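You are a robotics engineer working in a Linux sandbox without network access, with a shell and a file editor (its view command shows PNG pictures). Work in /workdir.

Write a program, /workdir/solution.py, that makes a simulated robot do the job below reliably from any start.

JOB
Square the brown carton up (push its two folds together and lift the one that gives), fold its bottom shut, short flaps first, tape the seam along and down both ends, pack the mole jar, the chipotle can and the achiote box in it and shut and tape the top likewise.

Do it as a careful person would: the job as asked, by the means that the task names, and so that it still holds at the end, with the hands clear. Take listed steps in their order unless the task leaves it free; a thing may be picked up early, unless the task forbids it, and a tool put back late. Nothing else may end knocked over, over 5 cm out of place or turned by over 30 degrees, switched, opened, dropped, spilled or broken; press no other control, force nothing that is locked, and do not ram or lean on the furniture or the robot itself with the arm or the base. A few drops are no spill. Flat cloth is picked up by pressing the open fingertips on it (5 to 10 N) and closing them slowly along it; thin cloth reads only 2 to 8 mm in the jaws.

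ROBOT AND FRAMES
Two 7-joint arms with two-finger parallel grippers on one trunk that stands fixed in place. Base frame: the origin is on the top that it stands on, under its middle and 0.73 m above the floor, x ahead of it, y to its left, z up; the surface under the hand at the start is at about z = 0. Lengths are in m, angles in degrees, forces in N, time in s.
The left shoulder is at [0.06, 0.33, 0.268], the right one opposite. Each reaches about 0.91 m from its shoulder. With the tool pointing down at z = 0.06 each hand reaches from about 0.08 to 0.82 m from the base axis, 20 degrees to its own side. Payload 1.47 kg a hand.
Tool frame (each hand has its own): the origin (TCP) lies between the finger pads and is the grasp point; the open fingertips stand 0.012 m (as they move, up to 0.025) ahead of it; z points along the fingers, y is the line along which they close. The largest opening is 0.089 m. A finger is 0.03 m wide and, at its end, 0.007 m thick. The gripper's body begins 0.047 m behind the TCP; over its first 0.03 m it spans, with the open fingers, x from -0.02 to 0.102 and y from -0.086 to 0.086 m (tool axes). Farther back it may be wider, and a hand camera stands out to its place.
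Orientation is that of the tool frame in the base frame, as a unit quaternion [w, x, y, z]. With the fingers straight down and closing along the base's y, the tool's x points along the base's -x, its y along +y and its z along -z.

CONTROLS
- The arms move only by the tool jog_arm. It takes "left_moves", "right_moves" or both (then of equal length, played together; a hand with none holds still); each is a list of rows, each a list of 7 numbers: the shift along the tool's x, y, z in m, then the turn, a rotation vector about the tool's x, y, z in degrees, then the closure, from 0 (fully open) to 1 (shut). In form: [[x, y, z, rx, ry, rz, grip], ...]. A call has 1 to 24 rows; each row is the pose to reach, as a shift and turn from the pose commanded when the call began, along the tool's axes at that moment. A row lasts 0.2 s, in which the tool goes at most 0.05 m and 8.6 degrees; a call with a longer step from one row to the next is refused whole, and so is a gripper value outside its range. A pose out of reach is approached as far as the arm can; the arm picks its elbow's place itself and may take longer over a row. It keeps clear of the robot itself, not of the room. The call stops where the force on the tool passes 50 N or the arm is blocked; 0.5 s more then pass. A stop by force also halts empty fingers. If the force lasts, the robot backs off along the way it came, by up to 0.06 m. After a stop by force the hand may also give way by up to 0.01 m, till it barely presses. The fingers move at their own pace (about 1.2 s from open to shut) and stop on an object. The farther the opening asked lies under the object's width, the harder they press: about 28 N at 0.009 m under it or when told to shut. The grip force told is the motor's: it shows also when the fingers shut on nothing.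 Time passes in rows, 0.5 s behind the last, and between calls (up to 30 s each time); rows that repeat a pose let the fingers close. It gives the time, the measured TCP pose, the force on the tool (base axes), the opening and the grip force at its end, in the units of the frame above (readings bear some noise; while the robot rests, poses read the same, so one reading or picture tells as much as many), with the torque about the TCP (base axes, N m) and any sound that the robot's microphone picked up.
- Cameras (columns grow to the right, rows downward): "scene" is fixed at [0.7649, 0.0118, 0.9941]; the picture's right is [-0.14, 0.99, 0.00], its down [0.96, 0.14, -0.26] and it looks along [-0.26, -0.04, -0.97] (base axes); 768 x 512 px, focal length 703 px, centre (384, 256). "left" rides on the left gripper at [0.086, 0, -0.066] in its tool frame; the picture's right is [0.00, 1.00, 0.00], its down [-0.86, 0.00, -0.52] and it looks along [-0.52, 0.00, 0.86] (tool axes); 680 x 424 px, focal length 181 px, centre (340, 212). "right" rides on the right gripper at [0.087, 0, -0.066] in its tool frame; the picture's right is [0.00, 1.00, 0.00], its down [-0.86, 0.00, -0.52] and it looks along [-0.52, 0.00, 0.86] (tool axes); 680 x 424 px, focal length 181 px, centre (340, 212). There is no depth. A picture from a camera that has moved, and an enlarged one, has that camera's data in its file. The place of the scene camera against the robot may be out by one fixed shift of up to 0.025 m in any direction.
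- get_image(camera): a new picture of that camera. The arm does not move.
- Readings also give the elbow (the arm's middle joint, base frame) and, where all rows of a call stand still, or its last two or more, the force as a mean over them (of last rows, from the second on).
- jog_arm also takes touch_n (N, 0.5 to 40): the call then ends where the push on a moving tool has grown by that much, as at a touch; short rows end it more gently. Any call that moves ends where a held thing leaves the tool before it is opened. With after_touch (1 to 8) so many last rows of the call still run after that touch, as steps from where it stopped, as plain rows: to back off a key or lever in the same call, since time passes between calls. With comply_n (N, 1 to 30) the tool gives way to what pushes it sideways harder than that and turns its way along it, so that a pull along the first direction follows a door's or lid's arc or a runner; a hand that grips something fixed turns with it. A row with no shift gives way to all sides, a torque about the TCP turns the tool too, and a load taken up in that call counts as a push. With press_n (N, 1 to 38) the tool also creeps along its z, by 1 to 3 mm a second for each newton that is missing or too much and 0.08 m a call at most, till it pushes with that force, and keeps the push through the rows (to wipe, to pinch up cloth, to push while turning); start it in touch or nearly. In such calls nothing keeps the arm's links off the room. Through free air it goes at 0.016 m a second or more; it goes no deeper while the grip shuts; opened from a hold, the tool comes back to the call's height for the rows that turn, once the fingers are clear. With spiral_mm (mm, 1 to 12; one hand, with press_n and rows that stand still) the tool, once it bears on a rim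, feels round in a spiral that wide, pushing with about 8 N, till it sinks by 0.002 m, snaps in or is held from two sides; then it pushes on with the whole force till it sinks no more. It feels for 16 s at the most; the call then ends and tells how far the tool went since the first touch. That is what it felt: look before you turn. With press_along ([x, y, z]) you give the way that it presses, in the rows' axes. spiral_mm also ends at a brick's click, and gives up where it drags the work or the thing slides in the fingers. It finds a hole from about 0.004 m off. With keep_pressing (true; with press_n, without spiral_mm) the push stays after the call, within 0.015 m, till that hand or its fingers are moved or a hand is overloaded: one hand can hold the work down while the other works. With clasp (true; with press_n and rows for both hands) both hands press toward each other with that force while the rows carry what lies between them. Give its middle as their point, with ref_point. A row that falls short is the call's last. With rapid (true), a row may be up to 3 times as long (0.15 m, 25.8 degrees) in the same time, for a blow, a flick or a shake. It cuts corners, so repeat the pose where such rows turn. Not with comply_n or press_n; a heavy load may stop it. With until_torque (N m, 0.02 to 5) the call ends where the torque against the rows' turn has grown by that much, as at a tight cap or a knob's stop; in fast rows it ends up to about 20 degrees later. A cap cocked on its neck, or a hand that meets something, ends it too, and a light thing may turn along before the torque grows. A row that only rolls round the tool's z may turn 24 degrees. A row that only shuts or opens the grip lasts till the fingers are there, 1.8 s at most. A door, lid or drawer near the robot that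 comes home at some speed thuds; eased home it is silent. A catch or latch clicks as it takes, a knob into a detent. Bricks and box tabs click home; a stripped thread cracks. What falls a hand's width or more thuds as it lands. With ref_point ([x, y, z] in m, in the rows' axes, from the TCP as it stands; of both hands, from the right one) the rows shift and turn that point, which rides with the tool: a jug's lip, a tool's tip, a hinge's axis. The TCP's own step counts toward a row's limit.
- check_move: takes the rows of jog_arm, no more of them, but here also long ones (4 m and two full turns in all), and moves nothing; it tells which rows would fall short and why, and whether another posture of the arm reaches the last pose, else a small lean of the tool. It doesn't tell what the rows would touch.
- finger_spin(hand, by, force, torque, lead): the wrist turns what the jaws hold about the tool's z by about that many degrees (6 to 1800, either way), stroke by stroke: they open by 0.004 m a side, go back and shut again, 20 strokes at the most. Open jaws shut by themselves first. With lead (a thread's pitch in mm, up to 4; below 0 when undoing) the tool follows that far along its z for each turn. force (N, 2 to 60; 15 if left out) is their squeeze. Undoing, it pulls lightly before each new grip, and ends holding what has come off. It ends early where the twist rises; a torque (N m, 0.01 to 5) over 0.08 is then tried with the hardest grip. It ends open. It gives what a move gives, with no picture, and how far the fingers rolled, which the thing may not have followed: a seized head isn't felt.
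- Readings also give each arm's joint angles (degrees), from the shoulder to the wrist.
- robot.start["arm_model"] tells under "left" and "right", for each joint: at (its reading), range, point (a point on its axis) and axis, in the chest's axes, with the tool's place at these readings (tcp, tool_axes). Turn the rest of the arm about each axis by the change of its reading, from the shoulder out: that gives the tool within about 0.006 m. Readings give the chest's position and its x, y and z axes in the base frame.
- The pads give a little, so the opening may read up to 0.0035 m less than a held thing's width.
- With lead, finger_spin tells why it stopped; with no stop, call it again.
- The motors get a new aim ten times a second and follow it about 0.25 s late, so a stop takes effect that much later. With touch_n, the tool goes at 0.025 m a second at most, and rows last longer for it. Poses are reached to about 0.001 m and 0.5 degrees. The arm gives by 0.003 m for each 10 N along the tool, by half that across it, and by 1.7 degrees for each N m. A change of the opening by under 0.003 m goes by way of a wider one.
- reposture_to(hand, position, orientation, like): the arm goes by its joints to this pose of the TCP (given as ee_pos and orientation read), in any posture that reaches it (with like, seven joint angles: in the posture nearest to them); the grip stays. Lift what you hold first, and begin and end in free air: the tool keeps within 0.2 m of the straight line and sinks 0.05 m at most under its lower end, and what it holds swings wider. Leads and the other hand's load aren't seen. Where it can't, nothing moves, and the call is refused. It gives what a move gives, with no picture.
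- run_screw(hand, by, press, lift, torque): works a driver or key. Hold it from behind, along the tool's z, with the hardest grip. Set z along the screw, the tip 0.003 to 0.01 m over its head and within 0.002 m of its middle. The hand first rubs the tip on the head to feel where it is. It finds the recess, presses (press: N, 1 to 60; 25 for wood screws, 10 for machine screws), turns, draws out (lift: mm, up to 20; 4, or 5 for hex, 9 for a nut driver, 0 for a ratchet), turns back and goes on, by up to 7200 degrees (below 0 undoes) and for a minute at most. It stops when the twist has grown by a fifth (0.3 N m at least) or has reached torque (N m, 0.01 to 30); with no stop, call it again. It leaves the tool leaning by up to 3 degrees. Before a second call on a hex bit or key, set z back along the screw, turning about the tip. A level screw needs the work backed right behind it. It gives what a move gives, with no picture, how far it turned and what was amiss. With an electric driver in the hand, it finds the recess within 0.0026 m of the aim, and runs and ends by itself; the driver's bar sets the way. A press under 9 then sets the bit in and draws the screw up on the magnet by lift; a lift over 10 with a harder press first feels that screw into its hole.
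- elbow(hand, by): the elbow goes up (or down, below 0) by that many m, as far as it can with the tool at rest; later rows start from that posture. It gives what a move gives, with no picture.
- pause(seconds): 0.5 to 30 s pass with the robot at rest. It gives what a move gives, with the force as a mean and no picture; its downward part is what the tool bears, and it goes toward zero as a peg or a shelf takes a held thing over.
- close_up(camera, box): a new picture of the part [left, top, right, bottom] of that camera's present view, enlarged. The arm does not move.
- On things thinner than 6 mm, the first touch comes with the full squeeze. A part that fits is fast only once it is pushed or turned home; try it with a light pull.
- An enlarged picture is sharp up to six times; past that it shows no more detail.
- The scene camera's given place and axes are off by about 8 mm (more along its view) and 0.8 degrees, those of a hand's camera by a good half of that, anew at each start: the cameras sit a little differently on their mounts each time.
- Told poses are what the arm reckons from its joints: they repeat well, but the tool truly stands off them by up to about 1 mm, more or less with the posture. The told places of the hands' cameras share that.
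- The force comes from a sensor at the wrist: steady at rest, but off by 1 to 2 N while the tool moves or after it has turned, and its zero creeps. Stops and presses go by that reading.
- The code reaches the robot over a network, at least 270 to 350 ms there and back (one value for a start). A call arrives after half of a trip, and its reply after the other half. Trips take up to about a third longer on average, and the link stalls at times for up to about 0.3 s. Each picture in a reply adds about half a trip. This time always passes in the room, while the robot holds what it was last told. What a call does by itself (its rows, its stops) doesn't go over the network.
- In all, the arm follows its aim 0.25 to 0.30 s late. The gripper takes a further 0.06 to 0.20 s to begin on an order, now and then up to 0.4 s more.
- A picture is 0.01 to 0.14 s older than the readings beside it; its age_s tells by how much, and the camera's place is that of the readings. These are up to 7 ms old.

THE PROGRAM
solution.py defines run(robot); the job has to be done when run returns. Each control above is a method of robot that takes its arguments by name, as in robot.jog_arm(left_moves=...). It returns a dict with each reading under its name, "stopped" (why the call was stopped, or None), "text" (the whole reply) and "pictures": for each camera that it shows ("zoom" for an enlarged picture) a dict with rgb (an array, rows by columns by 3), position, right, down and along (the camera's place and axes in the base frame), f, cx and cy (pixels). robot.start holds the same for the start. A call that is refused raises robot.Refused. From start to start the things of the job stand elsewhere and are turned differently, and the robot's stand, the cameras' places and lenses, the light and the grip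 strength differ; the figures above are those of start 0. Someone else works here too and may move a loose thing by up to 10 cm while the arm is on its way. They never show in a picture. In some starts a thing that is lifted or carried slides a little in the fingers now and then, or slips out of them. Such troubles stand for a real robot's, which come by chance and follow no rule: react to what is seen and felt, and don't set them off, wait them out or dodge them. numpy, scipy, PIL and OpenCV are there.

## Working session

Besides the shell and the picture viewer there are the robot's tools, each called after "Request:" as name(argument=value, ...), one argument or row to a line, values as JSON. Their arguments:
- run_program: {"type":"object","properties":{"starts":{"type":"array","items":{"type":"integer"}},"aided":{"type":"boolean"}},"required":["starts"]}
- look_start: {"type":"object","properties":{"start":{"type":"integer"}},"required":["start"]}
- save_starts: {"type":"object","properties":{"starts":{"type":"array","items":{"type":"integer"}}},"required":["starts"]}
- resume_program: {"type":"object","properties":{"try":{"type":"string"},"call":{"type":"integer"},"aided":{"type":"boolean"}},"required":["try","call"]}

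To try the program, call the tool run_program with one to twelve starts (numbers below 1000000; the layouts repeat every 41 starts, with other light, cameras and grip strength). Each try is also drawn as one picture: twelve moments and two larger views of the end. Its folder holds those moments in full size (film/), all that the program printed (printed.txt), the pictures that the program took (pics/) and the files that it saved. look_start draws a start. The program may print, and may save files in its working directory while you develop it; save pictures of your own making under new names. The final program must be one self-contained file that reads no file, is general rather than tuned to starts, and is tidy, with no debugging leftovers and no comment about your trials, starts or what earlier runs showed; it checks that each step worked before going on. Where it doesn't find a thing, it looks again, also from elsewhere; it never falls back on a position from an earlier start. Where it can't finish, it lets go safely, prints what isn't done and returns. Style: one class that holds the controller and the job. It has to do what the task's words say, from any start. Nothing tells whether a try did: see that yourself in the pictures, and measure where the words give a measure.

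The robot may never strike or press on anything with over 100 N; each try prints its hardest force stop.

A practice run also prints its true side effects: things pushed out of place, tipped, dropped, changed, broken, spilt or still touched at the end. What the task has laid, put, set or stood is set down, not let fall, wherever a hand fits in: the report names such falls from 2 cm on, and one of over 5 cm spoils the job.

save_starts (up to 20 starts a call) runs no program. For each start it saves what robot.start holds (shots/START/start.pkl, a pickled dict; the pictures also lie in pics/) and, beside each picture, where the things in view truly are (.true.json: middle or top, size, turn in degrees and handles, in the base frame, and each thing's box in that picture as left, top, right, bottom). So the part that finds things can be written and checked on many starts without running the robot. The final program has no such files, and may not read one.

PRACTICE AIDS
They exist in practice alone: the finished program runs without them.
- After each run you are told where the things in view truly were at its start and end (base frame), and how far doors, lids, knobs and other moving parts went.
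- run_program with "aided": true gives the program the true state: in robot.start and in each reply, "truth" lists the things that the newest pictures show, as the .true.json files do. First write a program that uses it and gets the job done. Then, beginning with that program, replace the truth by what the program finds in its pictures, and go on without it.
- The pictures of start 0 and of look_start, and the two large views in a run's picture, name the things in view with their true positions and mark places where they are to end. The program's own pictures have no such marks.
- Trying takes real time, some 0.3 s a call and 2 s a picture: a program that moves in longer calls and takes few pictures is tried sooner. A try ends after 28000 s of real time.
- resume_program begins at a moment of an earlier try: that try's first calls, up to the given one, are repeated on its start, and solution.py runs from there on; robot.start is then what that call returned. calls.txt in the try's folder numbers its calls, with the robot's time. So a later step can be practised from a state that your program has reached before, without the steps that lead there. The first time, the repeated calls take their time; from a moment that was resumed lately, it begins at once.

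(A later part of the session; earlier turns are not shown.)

View /tmp/m.png

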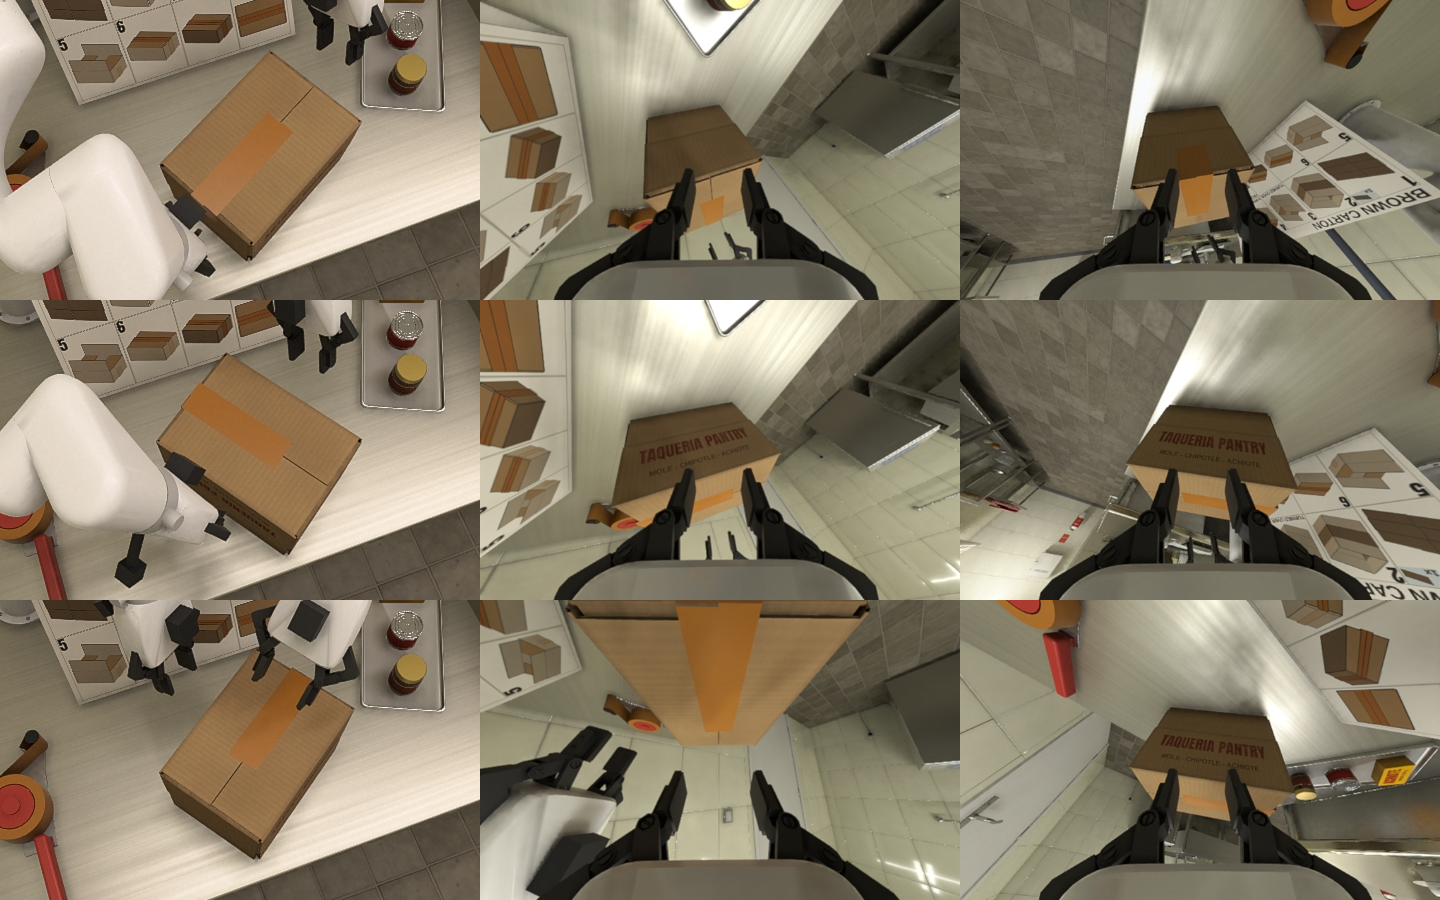

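```bash
cd /workdir; cat > /tmp/pk.py <<'E'
import sys; sys.path.insert(0,'/workdir/dev')
import dry,numpy as np,itertools
ns=dry.load(); globals().update({k:v for k,v in ns.items() if k[0]!='_'})
def boxp(x,y,z,n=4): return np.array(list(itertools.product(np.linspace(*x,n),np.linspace(*y,n),np.linspace(*z,n))))
def tool(w):
    half=w/2; tip=fingertip(1-w/OPENING)[1]; P=[]
    P+=[boxp((-.02,.02),(-.051,.051),(-.047,-.11)),boxp((-.058,-.033),(-.016,.016),(-.075,-.12)),boxp((.072,.108),(-.021,.021),(-.056,-.095))]
    P+=[np.array([(r*cos(a),r*sin(a),z) for a in range(0,360,20)]) for r,z in((.035,-.11),(.04,-.13),(.044,-.15),(.044,-.17),(.044,-.19))]
    for s in(-1,1):
        P+=[boxp((-.015,.015),(s*half,s*(half+.007)),(tip,tip-.016)),boxp((-.015,.015),(s*half,s*(half+.014)),(tip-.03,tip-.045)),boxp((-.012,.012),(s*half,s*(.052+.77*half)),(-.04-.3*half,-.065-.3*half))]
    return np.vstack(P)
def clear(P,others=()):   # carton frame x=seam,y=lateral
    g=[]
    for k,half,top in((1,.085,.191),(0,.12,.185)):
        d=half-np.abs(P[...,k]); dz=P[...,2]-top
        g.append(np.where(dz>0,np.where(d>0,np.hypot(d,dz),dz),np.maximum(d,dz)).min(-1))
    for c,r,h in others:
        d=norm(P[...,:2]-c)-r; g.append(np.maximum(d,P[...,2]-h).min(-1))
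    return np.min(g,0)
def R_of(psi,tau): # psi: heading of tool x from seam axis; tau>0 leans to camera side
    out=rot(UP,psi)@X; return frame(-UP*cos(tau)-out*sin(tau),out)
res=[]
for name,w,l1,zs,oth in(('jar',.054+.012,.055,(.052,),()),('can',.056+.012,.054,(.04,.048),[((0,-.055),.027,.072)])):
  T=tool(w)
  for z in zs:
    res=[]
    for psi in range(-90,91,10):
      for tau in range(-50,51,4):
        Q=T@R_of(psi,tau).T
        if (Q[:,2]+z).min()<.012: continue
        fin=clear(Q+(0,l1,z),oth)
        if fin<-.004: continue
        L=np.arange(-.05,l1+.001,.005); path=[]
        for dz in np.arange(.005,.16,.015):
            c=clear(Q[None]+np.c_[0*L,L,z+dz+0*L][:,None],oth); path.append((c.max(),L[c.argmax()],c[-1]))
        res.append((min(fin,min(p[0] for p in path)),fin,min(p[2] for p in path),psi,tau))
    print(name,z); [print('  ',np.round(r,4)) for r in sorted(res)[::-1][:5]]
E
python3 /tmp/pk.py
```

```text
jar 0.052
   [  0.004   0.004   0.004 -90.     22.   ]
   [  0.002   0.002   0.002 -80.     22.   ]
   [  0.001   0.001   0.001 -90.     26.   ]
   [ -0.  -0.  -0. -80.  26.]
   [ -0.001  -0.001  -0.001 -90.     30.   ]
can 0.04
can 0.048
```

```bash
cd /workdir && export OMP_NUM_THREADS=1 OPENBLAS_NUM_THREADS=1; sed -i "s/for name,w,l1,zs,oth in.*/for name,w,l1,zs,oth in(('can',.056+.010,.052,(.042,.048),[((-.01,-.055),.027,.072)]),):/; s/range(-90,91,10)/range(-90,-40,5)/; s/range(-50,51,4)/range(14,31,2)/" /tmp/pk.py && python3 /tmp/pk.py; python3 - <<'E'
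import sys; sys.path.insert(0,'/workdir/dev')
from relook import *
ns=dry.load(); globals().update({k:v for k,v in ns.items() if k[0]!='_'})
np.set_printoptions(precision=2)
views,pose,form,T,pics=getlook(ns,'036_start27',164)
m,al,ac=axes_of(vec(.550,-.028,118.4),True)
pts=[m-END*al+(TALL-d)*UP for d in (.08,.07,.06,.05,.04,.03,.02,.01)]+[m+s*al+TALL*UP for s in np.arange(-.115,.12,.02)]
for v in views[::2]:
    t=v.sample(np.array(pts)[:,None]+np.array([-.042,-.012,.012,.042])[:,None]*ac)
    d=t[:,1:3]-t[:,[0,3]]
    for k in range(3): print('ryl'[k],d[:,0,k]); print(' ',d[:,1,k])
E
```

```text
can 0.042
   [ -0.002  -0.002  -0.001 -70.     20.   ]
   [ -0.002  -0.002  -0.002 -70.     24.   ]
   [ -0.002  -0.002  -0.002 -70.     22.   ]
   [ -0.003  -0.003  -0.001 -65.     20.   ]
   [ -0.003  -0.003  -0.001 -70.     18.   ]
can 0.048
   [ -0.     -0.      0.001 -70.     20.   ]
   [ -0.002  -0.002   0.    -70.     22.   ]
   [ -0.002  -0.002  -0.002 -70.     24.   ]
   [ -0.002  -0.002  -0.    -75.     18.   ]
   [ -0.002  -0.002  -0.    -90.     16.   ]
r [  nan   nan   nan   nan   nan   nan   nan   nan   nan  0.09  0.11  0.13  0.14  0.14  0.17  0.18  0.    0.01  0.   -0.  ]
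  [ 0.03  0.03  0.02 -0.    0.    0.01  0.02  0.03  0.08  0.09  0.1   0.12  0.12  0.15  0.17  0.18  0.03  0.    0.    0.  ]
y [  nan   nan   nan   nan   nan   nan   nan   nan   nan  0.06  0.09  0.13  0.16  0.23  0.26  0.29 -0.   -0.01 -0.01  0.01]
  [-0.01 -0.03 -0.08 -0.13 -0.18 -0.19 -0.18 -0.12  0.02  0.03  0.04  0.1   0.14  0.19  0.23  0.26  0.02 -0.01  0.   -0.01]
l [  nan   nan   nan   nan   nan   nan   nan   nan   nan  0.04  0.04 -0.01 -0.01 -0.04 -0.09 -0.09 -0.   -0.   -0.01  0.01]
  [-0.    0.04  0.14  0.24  0.27  0.28  0.3   0.27  0.1   0.04  0.02 -0.04 -0.03 -0.08 -0.13 -0.14 -0.02 -0.02 -0.03 -0.02]
r [ 0.    0.    0.13  0.2   0.19  0.16  0.18  0.18  0.23   nan  0.2   0.2   0.2   0.19  0.19  0.18  0.1  -0.   -0.   -0.01]
  [0.   0.   0.11 0.17 0.17 0.17 0.18 0.2   nan  nan  nan  nan  nan  nan  nan  nan  nan  nan  nan  nan]
y [-0.02  0.    0.23  0.29  0.3   0.31  0.28  0.31  0.51   nan  0.45  0.43  0.42  0.39  0.38  0.37  0.15 -0.01 -0.   -0.01]
  [0.02 0.01 0.17 0.32 0.34 0.3  0.26 0.36  nan  nan  nan  nan  nan  nan  nan  nan  nan  nan  nan  nan]
l [ 0.01  0.   -0.07 -0.12 -0.11 -0.07 -0.07 -0.06 -0.18   nan -0.13 -0.14 -0.11 -0.11 -0.11 -0.11 -0.05  0.   -0.01  0.  ]
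  [ 0.02  0.02 -0.04 -0.07 -0.08 -0.07 -0.06 -0.02   nan   nan   nan   nan   nan   nan   nan   nan   nan   nan   nan   nan]
```

```bash
cd /workdir && python3 - <<'E'
p='src/e_job.py'; s=open(p).read()
i=s.index("    # ------------------------------------------------------------- the job")
s=s[:i]
s=s.replace('''        self.lay_strip()
        self.put_gun_back()
''','''        self.lay_strip()
        self.put_gun_back()
        self.check_strip()
''')
s=s.replace('''    def tape_half(self):''','''    def check_strip(self):
        """Looks whether the tape's colour shows all along the strip, on both sides of the seam."""
        def way(pose, roll):
            middle, along, _ = axes_of(pose, left=True)
            return [{"right": poke(middle - (END + 0.03) * along + (self.deck() + 0.05) * UP, -along, 12, 0.0, rot(along, -roll))}]

        self.reach(way(self.pose["carton"], self.choose(lambda roll: way(self.pose["carton"], roll), ROLLS, ("carton",))))
        views = self.find("carton")
        middle, along, across = axes_of(self.pose["carton"], left=True)
        wall = [middle - END * along + (self.deck() - down) * UP for down in (0.05, 0.032, 0.012)]
        top = [middle + s * along + self.deck() * UP for s in np.arange(-0.112, 0.015, 0.02)]
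        points, shows = np.array(wall + top)[:, None, None] + vec((-0.012, -0.042), (0.012, 0.042))[..., None] * across, 0
        for view in views:
            tones = np.mean([view.sample(points + d * across) for d in (-0.003, 0, 0.003)], 0)
            contrast = np.nan_to_num(np.abs(tones[:, :, 0] - tones[:, :, 1])[..., :2].sum(-1))
            contrast[:len(wall)] *= (view.place - middle) @ along < -END - 0.03
            shows = np.maximum(shows, contrast)
        print("tape", np.int32(100 * shows.min(1)))  # DEV
        if shows.min() < 0.09:
            raise Trouble("the tape has not stuck all along")

    def tape_half(self):''')
open(p,'w').write(s)
open('src/f_pack.py','w').write('''    # ------------------------------------------------------------- packing

    @staticmethod
    def goods_grasp(name, point, out, closed, lean=None):
        """The left hand at a thing that stands at a point, with its camera toward out."""
        height, offset, usual = GRASPS[name]
        lean = usual if lean is None else lean
        grip = 1.0 if closed is True else 1 - (GOODS[name][1] + closed) / OPENING
        return point + offset * out + height * UP, frame(-UP * cos(lean) - out * sin(lean), out), grip

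    def berth(self, name, pose):
        """Where a thing is to stand, and the side for the hand's camera.

        The three stand in a row across the middle, where the short flaps pass them when they are creased."""
        middle, along, across = axes_of(pose, left=True)
        side = {"mole jar": 1, "chipotle can": -1}.get(name)
        return (middle + 0.054 * side * across, -side * across) if side else (middle + 0.004 * along, -along)

    def pick(self, name):
        def way(pose, turn):
            out = rot(UP, turn + pose[2] * (name == "achiote box")) @ X
            return [{"left": self.goods_grasp(name, vec(*pose[:2], rise), out, 0.024)} for rise in (0.085, 0)]

        toward = heading(self.berth(name, self.pose["carton"])[1])
        turns = (0, 180) if name == "achiote box" else sorted(range(0, 360, 20), key=lambda t: abs(wrap(t - toward)))
        turn = self.approach(name, way, turns, ("scene", "left"))
        rest = self.force("left")
        if not self.move(way(self.pose[name], turn), step=0.01, touch_n=4):
            raise Trouble(f"the fingers came down on something beside the {name}")
        self.grip("left", 1.0)
        if abs(self.width("left") - GOODS[name][1] + 0.001) > 0.005:
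            raise Trouble(f"the fingers have missed the {name}")
        place, axes, _ = self.aim["left"]
        self.load["left"] = np.array([[*axes.T @ (vec(*self.pose[name][:2], GOODS[name][2] / 2) - place), norm(GOODS[name]) / 2 - 0.008]])
        del self.things[name]
        self.shift("left", 0.1 * UP, step=0.015)
        print("pick", turn, self.width("left"), self.force("left") - rest)  # DEV

    def stow(self, name):
        def way(pose, _=None, closed=True):
            point, out = self.berth(name, pose)
            lean = GRASPS[name][2]
            aside = 0.014 if lean else -0.008
            track = (0.21, aside, 0.1), (0.085, aside, 0.1), (0.068, 0.003 if lean else aside, 1), (0.012, 0.002 if lean else aside, 1), (0.007, 0, 1)
            return [{"left": self.goods_grasp(name, point + off * out + rise * UP, out, closed, lean * share)} for rise, off, share in track]

        self.approach("carton", way)
        pose = self.pose["carton"]
        if not self.move(way(pose), step=0.008, turn=3, touch_n=4):
            self.show("blocked")  # DEV
            raise Trouble(f"the {name} does not go in")
        self.show("low")  # DEV
        if self.shift("left", -0.016 * UP, step=0.0015, touch_n=4):
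            raise Trouble(f"the {name} does not reach the bottom")
        print("set", self.aim["left"][0] - way(pose)[-1]["left"][0], self.force("left"))  # DEV
        steps = way(pose, None, 0.009)[-2::-1]
        self.load["left"] = NOTHING
        self.grip("left", steps[0]["left"][2])
        self.move(steps, step=0.015, turn=4)
        self.go("left", moved(self.aim["left"], 0.02 * UP, 0.0))

    def check_packed(self, name):
        views = self.find("carton")[1:2]
        point, out = self.berth(name, self.pose["carton"])
        pose = search(views, SHAPES[name][-1:], *around((*point[:2], heading(out)), 0.06, 0.015))
        self.report(name, pose, quality(views, SHAPES[name][-1:], pose)); print("berth", pose[:2] - point[:2])  # DEV
        if quality(views, SHAPES[name][-1:], pose) < 0.3 or norm(pose[:2] - point[:2]) > 0.015:
            print("MISPLACED")  # DEV
        del self.pose[name]

    def pack(self, name):
        self.pick(name)
        self.stow(name)
        self.check_packed(name)

    # ------------------------------------------------------------- the job

    def steps(self):
        def shut(side):
            return [(f"set the carton straight to shut its {side}", self.face_the_gun),
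                    (f"fold the short {side} flaps", self.fold_short_flaps), (f"fold the long {side} flaps", self.fold_long_flaps),
                    (f"tape the first half of the {side} seam", self.tape_half), ("turn the carton round", self.turn_round),
                    (f"tape the second half of the {side} seam", self.tape_half)]

        return [("find the things", self.survey), ("square the carton", self.square), ("stand it bottom up", self.stand_bottom_up),
                *shut("bottom"), ("lay it on its side", self.lay_on_side), ("stand it upright", self.stand_upright),
                *((f"pack the {name}", partial(self.pack, name)) for name in GOODS), *shut("top")]
''')
p='src/a_geom.py'; s=open(p).read()
s=s.replace("import re\n","import re\nfrom functools import partial\n")
open(p,'w').write(s)
open('src/b_sight.py','a').write('''# How the goods are gripped: the TCP's height, its place from their middle toward the camera, and the tool's lean.
GRASPS = {"mole jar": (0.052, 0.006, 17), "chipotle can": (0.048, 0.006, 17), "achiote box": (0.032, -0.037, 0)}
''')
p='dev/dry.py'; s=open(p).read()
s=s.replace("def taped(","def check_strip(").replace("def check_packed(s,*a,**k): return True","def check_packed(s,name): del s.pose[name]")
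open(p,'w').write(s)
E
export OMP_NUM_THREADS=1 OPENBLAS_NUM_THREADS=1; python3 dev/dry.py 27; ./go.sh 9 19 036_start27
```

```text
Traceback (most recent call last):
  File "/workdir/dev/dry.py", line 26, in <module>
    start=int(sys.argv[1]); ns,d=make(start); last=int(sys.argv[2]) if len(sys.argv)>2 else 99; T=time.process_time()
                                 ~~~~^^^^^^^
  File "/workdir/dev/dry.py", line 16, in make
    ns=load()
  File "/workdir/dev/dry.py", line 14, in load
    ns={}; open('/tmp/dry_src.py','w').write(src); exec(compile(src,'/tmp/dry_src.py','exec'),ns); return ns
                                                        ~~~~~~~^^^^^^^^^^^^^^^^^^^^^^^^^^^^^^
  File "/tmp/dry_src.py", line 1336
    del self.pose[name]
    ^^^
IndentationError: expected an indented block after 'if' statement on line 1335
```

```bash
cd /workdir && sed -i 's/print("MISPLACED")  # DEV/print("MISPLACED")/' src/f_pack.py; export OMP_NUM_THREADS=1 OPENBLAS_NUM_THREADS=1; python3 dev/dry.py 27; ./go.sh 9 19 036_start27
```

```text
reach left 0.1 [  33.   21.    5.   85.   -3.   73. -131.]
27 11 pack the mole jar TROUBLE the left arm would hit something ['pack', 'stow', 'shift', 'go', 'move', 'guard']
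end 27 cpu 13
```

```bash
cd /workdir && export OMP_NUM_THREADS=1 OPENBLAS_NUM_THREADS=1; python3 - <<'E'
import sys; sys.path.insert(0,'/workdir/dev')
from why import *
ns,d=dry.make(27)
a=d.arm['left']; q=np.zeros((1,7)); p,R=a.pose(q); print((a.balls(q)[0,-3:]-p[0])@R[0])
E
```

```text
[[-0.036  0.    -0.247]
 [ 0.004  0.    -0.252]
 [ 0.     0.    -0.192]]
```

```bash
cd /workdir && python3 - <<'E'
p='src/d_find.py'; s=open(p).read()
s=s.replace('''        length, width, height = (0.3,''','''        if name == "carton" and self.upright and self.form == "tall":
            return [*SLEEVE.clip(None, (1, 1, TALL)), slab(LONG, SHORT, 0, 0.072)]
        length, width, height = (0.3,''')
open(p,'w').write(s)
E
export OMP_NUM_THREADS=1 OPENBLAS_NUM_THREADS=1; python3 dev/dry.py 27; ./go.sh 9 19 036_start27
```

```text
reach left 0.1 [  33.   21.    5.   85.   -3.   73. -131.]
27 11 pack the mole jar TROUBLE the left arm would hit something ['pack', 'stow', 'shift', 'go', 'move', 'guard']
end 27 cpu 13
```

```bash
cd /workdir && python3 - <<'E'
p='src/c_motion.py'; s=open(p).read()
s=s.replace('''            raise Trouble(f"the {hand} arm would hit something")''','''            self.explain(hand, track)  # DEV
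            raise Trouble(f"the {hand} arm would hit something")''')
s=s.replace('''print("reach", hand, round(mark, 2), None if track is None else track[0].round())  # DEV''','''print("reach", round(mark, 2), end=" "); self.explain(hand, track)  # DEV''')
s=s.replace('''    def guard(self''','''    def explain(self, hand, track):  # DEV
        if track is None: return print(hand, "no posture")  # DEV
        arm = self.arm[hand]; G = {n: gap_to_blocks(arm.balls(track)[:, :, None], arm.radii[:, None], b).min(0) for n, b in self.things.items()}  # DEV
        n = min(G, key=lambda n: G[n].min())  # DEV
        print(hand, n, "gap %.3f ball %d slack %.0f haste %.0f" % (G[n].min(), G[n].argmin(), arm.slack(track).min(), np.abs(np.diff(track, axis=0)).max(initial=0)), track[arm.slack(track).argmin()].round())  # DEV
    def guard(self''')
open(p,'w').write(s)
E
export OMP_NUM_THREADS=1 OPENBLAS_NUM_THREADS=1; python3 dev/dry.py 27
```

```text
reach 0.1 left carton gap 0.010 ball 17 slack 44 haste 9 [  33.   21.    5.   85.   -3.   73. -131.]
left carton gap -0.006 ball 17 slack 62 haste 1 [  41.   30.   -3.  109.  -22.   31. -113.]
27 11 pack the mole jar TROUBLE the left arm would hit something ['pack', 'stow', 'shift', 'go', 'move', 'guard']
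end 27 cpu 13
```

```bash
cd /workdir && python3 - <<'E'
p='src/e_job.py'; s=open(p).read()
s=s.replace('''        self.tip_over(-1, "tall", (-0.024, 0), 0.17)
        self.upright = True
''','''        self.upright = True
        self.tip_over(-1, "tall", (-0.024, 0), 0.17)
''')
open(p,'w').write(s)
E
export OMP_NUM_THREADS=1 OPENBLAS_NUM_THREADS=1; python3 dev/dry.py 27;  ./go.sh 9 19 036_start27
```

```text
choose 0.0 0
end 27 cpu 19
```

Request:
resume_program(
  try="036_start27",
  call=238,
  aided=true,
)

```text
start 27: the program ran to its end; ended at 901 s after 226 calls; force stops 0; side effects: pantry tray was pushed out of place; picture: runs/037_start27/film.png
truly, at the start (base frame, m): mole jar middle [0.476, 0.28, 0.038], turned -104.0 degrees; brown carton inside top [0.575, -0.16, 0.089], turned 90.0 degrees; chipotle can middle [0.389, 0.319, 0.027], turned -122.0 degrees; achiote box middle [0.302, 0.358, 0.019], turned -110.0 degrees; carton leaflet middle [0.22, -0.075, 0.133], turned 90.0 degrees; brown carton left top flap middle [0.44, -0.195, 0.009], turned to 0.0 degrees (shut 90.0, open 0.0); brown carton front top flap middle [0.436, -0.16, 0.002], turned to 0.0 degrees (shut 90.0, open 0.0); brown carton back top flap middle [0.436, 0.01, 0.012], turned to 0.0 degrees (shut 90.0, open 0.0); brown carton left wall middle [0.53, -0.195, 0.009], turned to 2.0 degrees (shut 90.0, open 0.0); aluminum tray middle [0.389, 0.319, 0.007], turned -114.0 degrees; brown carton back wall middle [0.53, 0.01, 0.012], turned to 178.0 degrees (shut 90.0, open 0.0); brown carton left bottom flap middle [0.62, -0.195, 0.009], turned to 0.0 degrees (shut 90.0, open 0.0); brown carton front bottom flap middle [0.624, -0.16, 0.002], turned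 to 0.0 degrees (shut 90.0, open 0.0); brown carton back bottom flap middle [0.624, 0.01, 0.012], turned to 0.0 degrees (shut 90.0, open 0.0); red tape gun middle [0.511, -0.415, 0.029], turned -180.0 degrees
truly, at the end (base frame, m): brown carton middle [0.527, 0.158, 0.052], turned -48.0 degrees; chipotle can middle [0.421, 0.066, 0.027], turned -101.0 degrees; achiote box middle [0.458, 0.105, 0.021], turned 131.0 degrees; brown carton left top flap middle [0.409, 0.159, 0.099], turned to 90.2 degrees (shut 90.0, open 0.0); brown carton front top flap middle [0.505, 0.139, 0.135], turned to 42.6 degrees (shut 90.0, open 0.0); brown carton back top flap middle [0.418, 0.062, 0.135], turned to 41.9 degrees (shut 90.0, open 0.0); brown carton left wall middle [0.381, 0.191, 0.052], turned to 90.1 degrees (shut 90.0, open 0.0); brown carton right wall middle [0.543, 0.009, 0.052], turned to 90.1 degrees (shut 90.0, open 0.0); brown carton right top flap middle [0.514, 0.042, 0.098], turned to 92.0 degrees (shut 90.0, open 0.0); brown carton left bottom flap middle [0.409, 0.159, 0.005], turned to 89.7 degrees (shut 90.0, open 0.0); brown carton back wall middle [0.397, 0.043, 0.052], turned to 89.9 degrees (shut 90.0, open 0.0); brown carton back bottom flap middle [0.429, 0.071, 0.002], turned to 90.0 degrees (shut 90.0, open 0.0); brown carton right bottom flap middle [0.514, 0.042, 0.005], turned to 89.7 degrees (shut 90.0, open 0.0); aluminum tray middle [0.337, 0.378, 0.007], turned -116.0 degrees; red tape gun middle [0.512, -0.422, 0.029], turned -177.0 degrees; carton leaflet middle [0.22, -0.075, 0.133], turned 90.0 degrees
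truly, parts that move: brown carton left top flap turns from 90 (shut) to 0 (open) degrees: 0 at the start, 0 to 148.5 on the way, 90.2 at the end; brown carton front top flap turns from 90 (shut) to 0 (open) degrees: 0 at the start, -1.1 to 90.4 on the way, 42.6 at the end; brown carton back top flap turns from 90 (shut) to 0 (open) degrees: 0 at the start, -1 to 90.3 on the way, 41.9 at the end; brown carton left wall turns from 90 (shut) to 0 (open) degrees: 2 at the start, 2 to 90.6 on the way, 90.1 at the end; brown carton back wall turns from 90 (shut) to 0 (open) degrees: 178 at the start, 89.4 to 178 on the way, 89.9 at the end; brown carton left bottom flap turns from 90 (shut) to 0 (open) degrees: 0 at the start, 0 to 150.2 on the way, 89.7 at the end; brown carton front bottom flap turns from 90 (shut) to 0 (open) degrees: 0 at the start, 0 to 90.3 on the way, 90 at the end; brown carton back bottom flap turns from 90 (shut) to 0 (open) degrees: 0 at the start, 0 to 90.3 on the way, 90 at the end
-0.031 111 q0.81 err -0 4 0.3
 see can 0.448 -0.052 35 q1.00 err 1 3 0.0
berth [ 0.002 -0.001]
== 13 pack the achiote box call 326 t=639
choose 0.0 0
 see box 0.302 0.360 70 q0.85 err 0 2 -0.2
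pick 0 0.0452 [ 0.4  0.1 -0.8]
refused left 1 [ 59.  -9. -31. 124.  74.   8. -50.] it found no way there; nothing moved
refused left 2 [ 59.  -9. -31. 124.  74.   8. -50.] it found no way there; nothing moved
 see carton 0.496 -0.031 111 q0.88 err -1 4 0.1
  low 90.1 Bb=90 Fb=90 Lb=90 Rb=90 F [ 0.2  0.1 -1. ] [-0.1  0.3  0.3]
set [ 0.    -0.001 -0.003] [-0.4 -0.2  0.2]
 see carton 0.497 -0.035 110 q0.86 err 0 -0 -0.2
 see box 0.460 0.023 -62 q-0.01 err -35 51 7.9
berth [-0.036  0.054]
MISPLACED
== 14 set the carton straight to shut its top call 355 t=693
 see carton 0.496 -0.037 109 q0.84 err -1 -2 -1.4
clasp (55, 10, 10) [-4.2 12.   3.9] [  2.8 -10.4  -1.9]
  carried 90.1 Bb=90 Fb=90 Lb=90 Rb=90 F [-6.6  9.4  3.5] [ 3.9 -9.7 -1.1]
== 15 fold the short top flaps call 370 t=721
 see carton 0.547 -0.010 121 q0.87 err 1 0 0.3
  shorts 90.1 Bb=90 Fb=90 Lb=90 Lt=109 Rb=90 Rt=110 F [ 0.8 -2.3  3.4] [-0.   1.6  3.7]
  shorts 90.1 Bb=90 Lb=90 Lt=61 Rb=90 Rt=62 F [-0.1  0.2 -0.3] [-0.3  0.5 -0.3]
 see carton 0.547 -0.011 121 q0.94 err 1 -0 -0.3
  shorts 90.1 Bb=90 Fb=90 Lb=90 Lt=148 Rb=90 Rt=151 F [ 1.5 -2.2  0.5] [-0.1  2.5  1.2]
  shorts 90.1 Lb=90 Lt=90 Rb=90 Rt=92 F [-0.3 -0.3 -0.3] [-0.3 -0.4 -0.1]
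== 16 fold the long top flaps call 399 t=788
 see carton 0.548 -0.012 119 q0.96 err 1 -2 -1.6
  longs 90.1 Bt=88 Ft=87 Lb=90 Lt=90 Rb=90 Rt=92 F [-1.4 -0.3  4.9] [0.7 2.4 4.7]
  held 90.1 Bt=73 Ft=90 Lb=90 Lt=90 Rb=90 Rt=92 F [0.8 3.8 9.6] [0.1 0.2 0.3]
== 17 tape the first half of the top seam call 417 t=820
 see carton 0.545 -0.009 121 q0.97 err -2 1 0.9
 see gun 0.603 -0.400 183 q0.74 err 1 -1 0.8
gun 0.0221 [-0.2  0.4 -4.5] [0.03, -0.24, -0.01]
wall [ 2.9 -3.6  0.4] [1.3 3.1 9.6] 0.0221 ['rip']
wall [ 2.7 -3.5 -0.2] [1.1 3.4 9.7] 0.0221 ['rip', 'snap', 'rip']
wall [ 2.6 -3.6 -0.2] [1.3 3.3 9.6] 0.0221 ['rip', 'snap', 'rip', 'rip']
top [ 2.8 -4.3  6.4] ['rip', 'snap', 'rip', 'rip'] [ 0.     0.    -0.005]
top [ 4.7 -8.  12.3] ['rip', 'snap', 'rip', 'rip']
top [ 3.1 -2.2  5.2] ['rip', 'snap', 'rip', 'rip']
top [ 3.  -2.7  5.7] ['rip', 'snap', 'rip', 'rip']
off ['rip', 'snap', 'rip', 'rip', 'snap']
 see carton 0.460 0.101 132 q0.96 err -2 1 0.3
tape [46 40 44  6  2  3  9 48 78  0]
TROUBLE the tape has not stuck all along ['tape_half', 'check_strip']
== trouble  call 462 t=899
```

```bash
cd /workdir && head -32 runs/037_start27/printed.txt; ls runs/037_start27/look*|tr '\n' ' '
```

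```text
== 9 lay it on its side call 238 t=466
 see carton 0.548 -0.029 -54 q0.81 err 2 1 1.0
clasp (110, -20, 30) [-8.5  8.6  2.9] [ 7.7 -8.5 -0.1]
  carried 90.1 Bb=90 Fb=90 Lb=90 Rb=90 F [-4.3 10.5  0. ] [ 4.1 -9.7 -1.2]
== 10 stand it upright call 254 t=497
 see carton 0.551 -0.028 110 q0.88 err -36 -13 0.5
clasp (110, -10, 10) [-4.2  9.1  3.7] [ 3.3 -8.7 -0.9]
  carried 90.1 Bb=90 Fb=90 Lb=90 Lt=2 Rb=90 Rt=3 F [-4.  11.1 -1.4] [  4.2 -10.3   0.7]
== 11 pack the mole jar call 274 t=537
 see jar 0.474 0.282 178 q0.57 err -2 2 0.0
pick 200 0.0528 [ 0.4 -0.4 -1.6]
 see carton 0.496 -0.031 110 q0.85 err -1 3 -0.3
  low 90.1 Bb=90 Fb=90 Lb=90 Rb=90 F [ 0.6 -0.5 -1.9] [0.1 0.3 0.9]
set [-0.001  0.    -0.007] [-0.1  0.2 -1.6]
 see carton 0.495 -0.031 110 q0.86 err -2 3 -0.1
 see jar 0.543 -0.013 -172 q0.99 err -3 0 0.0
berth [-0.002  0.   ]
== 12 pack the chipotle can call 301 t=590
 see can 0.390 0.321 202 q0.61 err 1 2 0.0
pick 20 0.0559 [-0.3 -0.2 -0.9]
 see carton 0.499 -0.034 111 q0.80 err 2 1 0.1
  low 90.1 Bb=90 Fb=90 Lb=90 Rb=90 F [ 0.1 -0.3 -1.3] [-0.2  0.2  0.8]
set [ 0.001 -0.    -0.007] [-0.4 -0.2  0.2]
 see carton 0.497 -0.031 111 q0.81 err -0 4 0.3
 see can 0.448 -0.052 35 q1.00 err 1 3 0.0
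berth [ 0.002 -0.001]
== 13 pack the achiote box call 326 t=639
choose 0.0 0
 see box 0.302 0.360 70 q0.85 err 0 2 -0.2
pick 0 0.0452 [ 0.4  0.1 -0.8]
refused left 1 [ 59.  -9. -31. 124.  74.   8. -50.] it found no way there; nothing moved
refused left 2 [ 59.  -9. -31. 124.  74.   8. -50.] it found no way there; nothing moved
runs/037_start27/look_245.pkl runs/037_start27/look_265.pkl runs/037_start27/look_280.pkl runs/037_start27/look_290.pkl runs/037_start27/look_301.pkl runs/037_start27/look_305.pkl runs/037_start27/look_315.pkl runs/037_start27/look_326.pkl runs/037_start27/look_332.pkl runs/037_start27/look_344.pkl runs/037_start27/look_355.pkl runs/037_start27/look_362.pkl runs/037_start27/look_377.pkl runs/037_start27/look_391.pkl runs/037_start27/look_405.pkl runs/037_start27/look_420.pkl runs/037_start27/look_424.pkl runs/037_start27/look_462.pkl 
```

View /workdir/runs/037_start27/film.png

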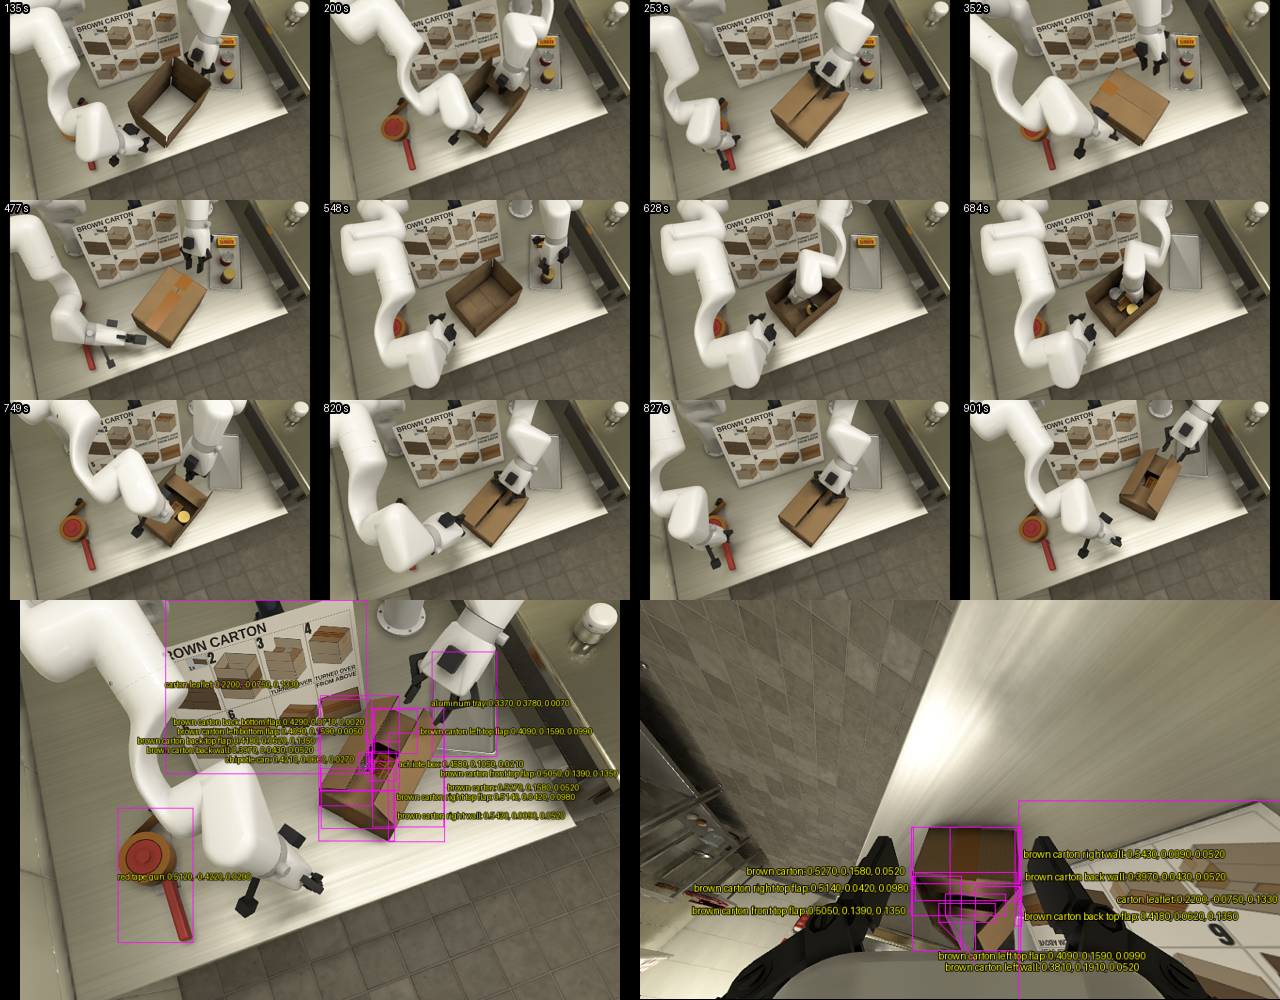

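```bash
cd /workdir && cat > dev/lk.py <<'E'
"""lk.py RUN N:cam[:l,t,r,b] ... -> /tmp/m.png"""
import sys,pickle,cv2,numpy as np
ims=[]
for a in sys.argv[2:]:
    n,c,*b=a.split(':'); im=np.array(pickle.load(open(f'/workdir/runs/{sys.argv[1]}/look_{n}.pkl','rb'))[6][c]['rgb'])[...,::-1]
    if b: l,t,r,bt=map(int,b[0].split(',')); im=im[t:bt,l:r]
    ims.append(cv2.resize(im,(int(340*im.shape[1]/im.shape[0]),340),interpolation=cv2.INTER_AREA if im.shape[0]>340 else cv2.INTER_CUBIC))
cv2.imwrite('/tmp/m.png',np.hstack(ims))
E
python3 dev/lk.py 037_start27 420:left:170,60,510,360 420:right:170,60,510,360 355:left; python3 - <<'E'
import sys; sys.path.insert(0,'/workdir/dev')
from lib import *
np.set_printoptions(precision=3,suppress=True,linewidth=150)
L=readlog('runs/037_start27')
for k in range(408,418):
    n,a,o=L[k-238]
    if 'left_ee_pos' in o: print(k,n,[x for x in a],o['left_ee_pos'],o['left_wrist_force'],o['left_gripper_width'],o['left_gripper_force'],o['right_wrist_force'],o['stopped'])
E
```

```text
408 jog_arm ['left_moves', 'right_moves', 'touch_n'] [0.5435, 0.0528, 0.1349] [-1.4, -0.3, 4.9] 0.0 22.0 [0.7, 2.4, 4.7] None
410 jog_arm ['left_moves'] [0.5398, 0.0517, 0.1365] [2.3, 0.6, 3.7] 0.0161 0.8 [0.3, 2.3, 4.6] None
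411 jog_arm ['left_moves'] [0.5314, 0.0464, 0.1352] [0.4, -0.4, 3.0] 0.0307 0.0 [-0.1, 1.1, 4.6] None
412 jog_arm ['left_moves'] [0.5302, 0.0463, 0.1344] [6.8, 3.1, 1.2] 0.0468 0.1 [-7.4, -3.8, 7.3] None
413 jog_arm ['left_moves'] [0.5251, 0.0429, 0.1347] [4.5, 6.2, 4.6] 0.0637 0.1 [-7.0, -3.8, 4.9] None
414 jog_arm ['left_moves'] [0.5234, 0.0398, 0.13] [2.1, 4.9, 11.2] 0.0653 0.8 [-5.5, -2.9, 4.4] None
415 jog_arm ['right_moves'] [0.5232, 0.0392, 0.1297] [0.7, 4.7, 12.2] 0.0663 1.6 [-2.5, -3.2, -4.9] None
416 jog_arm ['right_moves'] [0.5229, 0.0385, 0.1293] [0.8, 3.8, 9.6] 0.0647 1.3 [0.1, 0.2, 0.3] None
```

View /tmp/m.png

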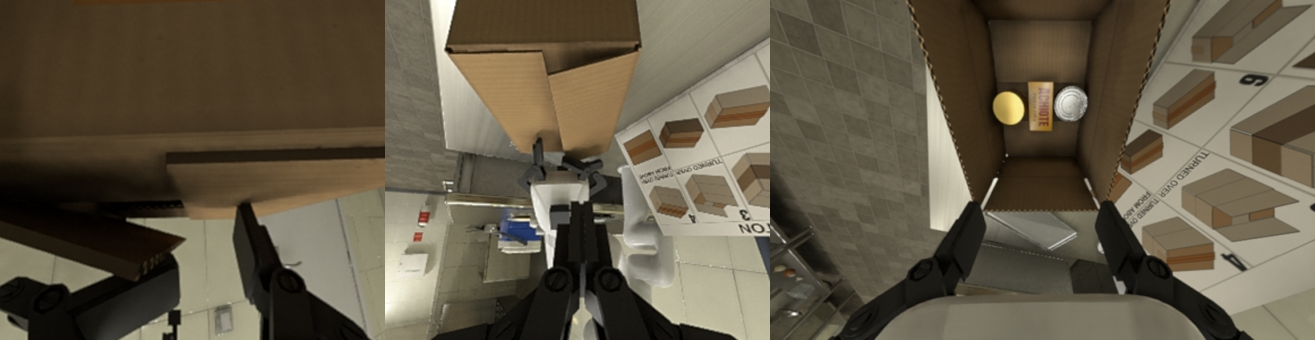

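```bash
cd /workdir && export OMP_NUM_THREADS=1 OPENBLAS_NUM_THREADS=1; python3 - <<'E'
p='src/e_job.py'; s=open(p).read()
s=s.replace('''            return {h: poke(middle + 0.055 * along + SIDE[h] * out * across + (self.deck() - CARD / 2 + up) * UP, SIDE[h] * along, 42, edge=0.015)
                    for h in HANDS}''','''            return {h: poke(middle + s * along + SIDE[h] * out * across + (self.deck() - CARD / 2 + up) * UP, SIDE[h] * along, 42, edge=0.015)
                    for h, s in zip(HANDS, (0.05, -0.004))}''')
s=s.replace("point = middle + 0.055 * along + 0.03","point = middle + 0.05 * along + 0.03")
s=s.replace("(wall - 0.008, -0.056)","(wall - 0.008, -0.046 if self.upright else -0.052)").replace("for rise in (0, 0.022, 0.022):","for rise in (0, 0.018, 0.018):")
s=s.replace("[step(pose, a, -0.002) for a in range(0, 91, 10)]","[step(pose, a, -0.004 * sin(a)) for a in range(0, 91, 10)]")
open(p,'w').write(s)
import sys; sys.path.insert(0,'/workdir/dev')
from relook import *
ns=dry.load(); globals().update({k:v for k,v in ns.items() if k[0]!='_'})
np.set_printoptions(precision=2)
views,pose,form,T,pics=getlook(ns,'037_start27',355)
b=T['achiote box']; P=vec(*b['centre'][:2],b['yaw'])
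for v in views:
    t=v.sample(placed(mesh((-.038,.04,.004),(-.018,.02,.004),.038),P)); f=v.sample(placed(mesh((-.1,.1,.01),(-.07,.07,.01),.008),P))
    if np.isfinite(t).any(): print(np.nanpercentile(t,(10,50,90),0).T.ravel(),np.nanpercentile(f,(10,50,90),0).T.ravel())
E
./go.sh 16 19 037_start27
```

```text
[ 0.01  0.09  0.31 -0.01  0.27  0.78 -0.48 -0.1   0.07] [-0.08 -0.01  0.11 -0.07 -0.03  0.35 -1.01 -0.37  0.1 ]
[-0.07 -0.02  0.16 -0.26 -0.07  0.16 -0.13  0.18  0.36] [-0.15 -0.02  0.02 -0.26 -0.05  0.12 -0.87 -0.36  0.49]
[-0.01  0.02  0.02  0.04  0.09  0.11 -0.83 -0.75 -0.72] [ 0.01  0.02  0.03  0.09  0.1   0.12 -0.81 -0.75 -0.71]
```

Request:
resume_program(
  try="037_start27",
  call=399,
  aided=true,
)

```text
start 27: the program crashed; ended at 1027 s after 130 calls; force stops 0; side effects: tape gun is still touched; picture: runs/038_start27/film.png
truly, at the start (base frame, m): mole jar middle [0.476, 0.28, 0.038], turned -104.0 degrees; brown carton inside top [0.575, -0.16, 0.089], turned 90.0 degrees; chipotle can middle [0.389, 0.319, 0.027], turned -122.0 degrees; achiote box middle [0.302, 0.358, 0.019], turned -110.0 degrees; carton leaflet middle [0.22, -0.075, 0.133], turned 90.0 degrees; brown carton left top flap middle [0.44, -0.195, 0.009], turned to 0.0 degrees (shut 90.0, open 0.0); brown carton front top flap middle [0.436, -0.16, 0.002], turned to 0.0 degrees (shut 90.0, open 0.0); brown carton back top flap middle [0.436, 0.01, 0.012], turned to 0.0 degrees (shut 90.0, open 0.0); brown carton left wall middle [0.53, -0.195, 0.009], turned to 2.0 degrees (shut 90.0, open 0.0); aluminum tray middle [0.389, 0.319, 0.007], turned -114.0 degrees; brown carton back wall middle [0.53, 0.01, 0.012], turned to 178.0 degrees (shut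 90.0, open 0.0); brown carton left bottom flap middle [0.62, -0.195, 0.009], turned to 0.0 degrees (shut 90.0, open 0.0); brown carton front bottom flap middle [0.624, -0.16, 0.002], turned to 0.0 degrees (shut 90.0, open 0.0); brown carton back bottom flap middle [0.624, 0.01, 0.012], turned to 0.0 degrees (shut 90.0, open 0.0); red tape gun middle [0.511, -0.415, 0.029], turned -180.0 degrees
truly, at the end (base frame, m): brown carton middle [0.475, -0.059, 0.052], turned 125.0 degrees; brown carton right top flap middle [0.501, 0.055, 0.098], turned to 91.4 degrees (shut 90.0, open 0.0); red tape gun middle [0.625, -0.119, 0.249], turned 122.0 degrees; brown carton front top flap middle [0.51, -0.034, 0.103], turned to 90.2 degrees (shut 90.0, open 0.0); brown carton back top flap middle [0.582, 0.016, 0.103], turned to 90.2 degrees (shut 90.0, open 0.0); brown carton back wall middle [0.617, 0.04, 0.052], turned to 89.9 degrees (shut 90.0, open 0.0); brown carton left top flap middle [0.591, -0.074, 0.099], turned to 90.2 degrees (shut 90.0, open 0.0); brown carton left wall middle [0.616, -0.109, 0.052], turned to 90.1 degrees (shut 90.0, open 0.0); carton leaflet middle [0.22, -0.075, 0.133], turned 90.0 degrees; aluminum tray middle [0.389, 0.319, 0.007], turned -114.0 degrees
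truly, parts that move: brown carton left top flap turns from 90 (shut) to 0 (open) degrees: 0 at the start, 0 to 148.5 on the way, 90.2 at the end; brown carton front top flap turns from 90 (shut) to 0 (open) degrees: 0 at the start, -1.5 to 90.3 on the way, 90.2 at the end; brown carton back top flap turns from 90 (shut) to 0 (open) degrees: 0 at the start, 0 to 90.3 on the way, 90.2 at the end; brown carton left wall turns from 90 (shut) to 0 (open) degrees: 2 at the start, 2 to 90.1 on the way, 90.1 at the end; brown carton back wall turns from 90 (shut) to 0 (open) degrees: 178 at the start, 89.9 to 178 on the way, 89.9 at the end; brown carton left bottom flap turns from 90 (shut) to 0 (open) degrees: 0 at the start, 0 to 91.4 on the way, 89.7 at the end; brown carton front bottom flap turns from 90 (shut) to 0 (open) degrees: 0 at the start, 0 to 90.2 on the way, 90 at the end; brown carton back bottom flap turns from 90 (shut) to 0 (open) degrees: 0 at the start, 0 to 90 on the way, 90 at the end
-10.4  -7.9   5.7]
 see carton 0.546 -0.010 43 q0.90 err 1 -0 1.0
clasp (55, 10, 10) [-9.8  7.6  3.5] [ 7.5 -6.7 -2.6]
  carried 90.1 Bt=90 Ft=90 Lt=90 Rt=91 F [ 9.6  6.6 -0.9] [-12.   -6.8   6.3]
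== 19 tape the second half of the top seam call 490 t=958
 see carton 0.545 -0.007 -55 q0.91 err -1 2 -0.0
 see gun 0.604 -0.402 184 q0.74 err 1 -1 0.6
gun 0.0221 [ 0.9  0.2 -3.4] [0.09, -0.26, -0.01]
wall [ 2.5 -3.4  0.6] [-2.   1.3 10.9] 0.0221 ['rip']
wall [ 2.9 -3.8  0.1] [-2.   1.3 10.6] 0.0221 ['rip', 'rip']
wall [ 2.8 -3.9 -0.2] [-2.1  1.3 10.5] 0.0221 ['rip', 'rip', 'rip']
top [ 0.3 -0.7  7.8] ['rip', 'rip', 'rip', 'rip'] [ 0.     0.    -0.005]
top [ 0.5 -0.7  7.7] ['rip', 'rip', 'rip', 'rip', 'rip']
halt in row 3 (left hand): the held thing left the tool; the commanded pose is now the measured o
Traceback (most recent call last):
  File "solution.py", line 1442, in run
    Dev(robot,('037_start27',16)).play(16,19)
    ~~~~~~~~~~~~~~~~~~~~~~~~~~~~~~~~~~^^^^^^^
  File "solution.py", line 1438, in play
    try: f()
         ~^^
  File "solution.py", line 1293, in tape_half
    self.lay_strip()
    ~~~~~~~~~~~~~~^^
  File "solution.py", line 1258, in lay_strip
    self.let_go()
    ~~~~~~~~~~~^^
  File "solution.py", line 1199, in let_go
    self.go("left", moved(self.aim["left"], 0.025 * UP), moved(self.aim["left"], 0.1 * UP + 0.18 * along))
    ~~~~~~~^^^^^^^^^^^^^^^^^^^^^^^^^^^^^^^^^^^^^^^^^^^^^^^^^^^^^^^^^^^^^^^^^^^^^^^^^^^^^^^^^^^^^^^^^^^^^^^
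  File "solution.py", line 545, in go
    return self.move([{hand: pose} for pose in poses], **options)
           ~~~~~~~~~^^^^^^^^^^^^^^^^^^^^^^^^^^^^^^^^^^^^^^^^^^^^^
  File "solution.py", line 505, in move
    self.call("jog_arm", **moves, **options)
    ~~~~~~~~~^^^^^^^^^^^^^^^^^^^^^^^^^^^^^^^
  File "solution.py", line 528, in call
    self.reply = getattr(self.robot, control)(**arguments)
                 ~~~~~~~~~~~~~~~~~~~~~~~~~~~~^^^^^^^^^^^^^
  File "/workdir/dev/lib.py", line 97, in f
    o=getattr(s._r,n)(**k); s.n+=1; s.put(n,k,o); return o
Refused: row 1 steps farther than a row can; nothing moved
```

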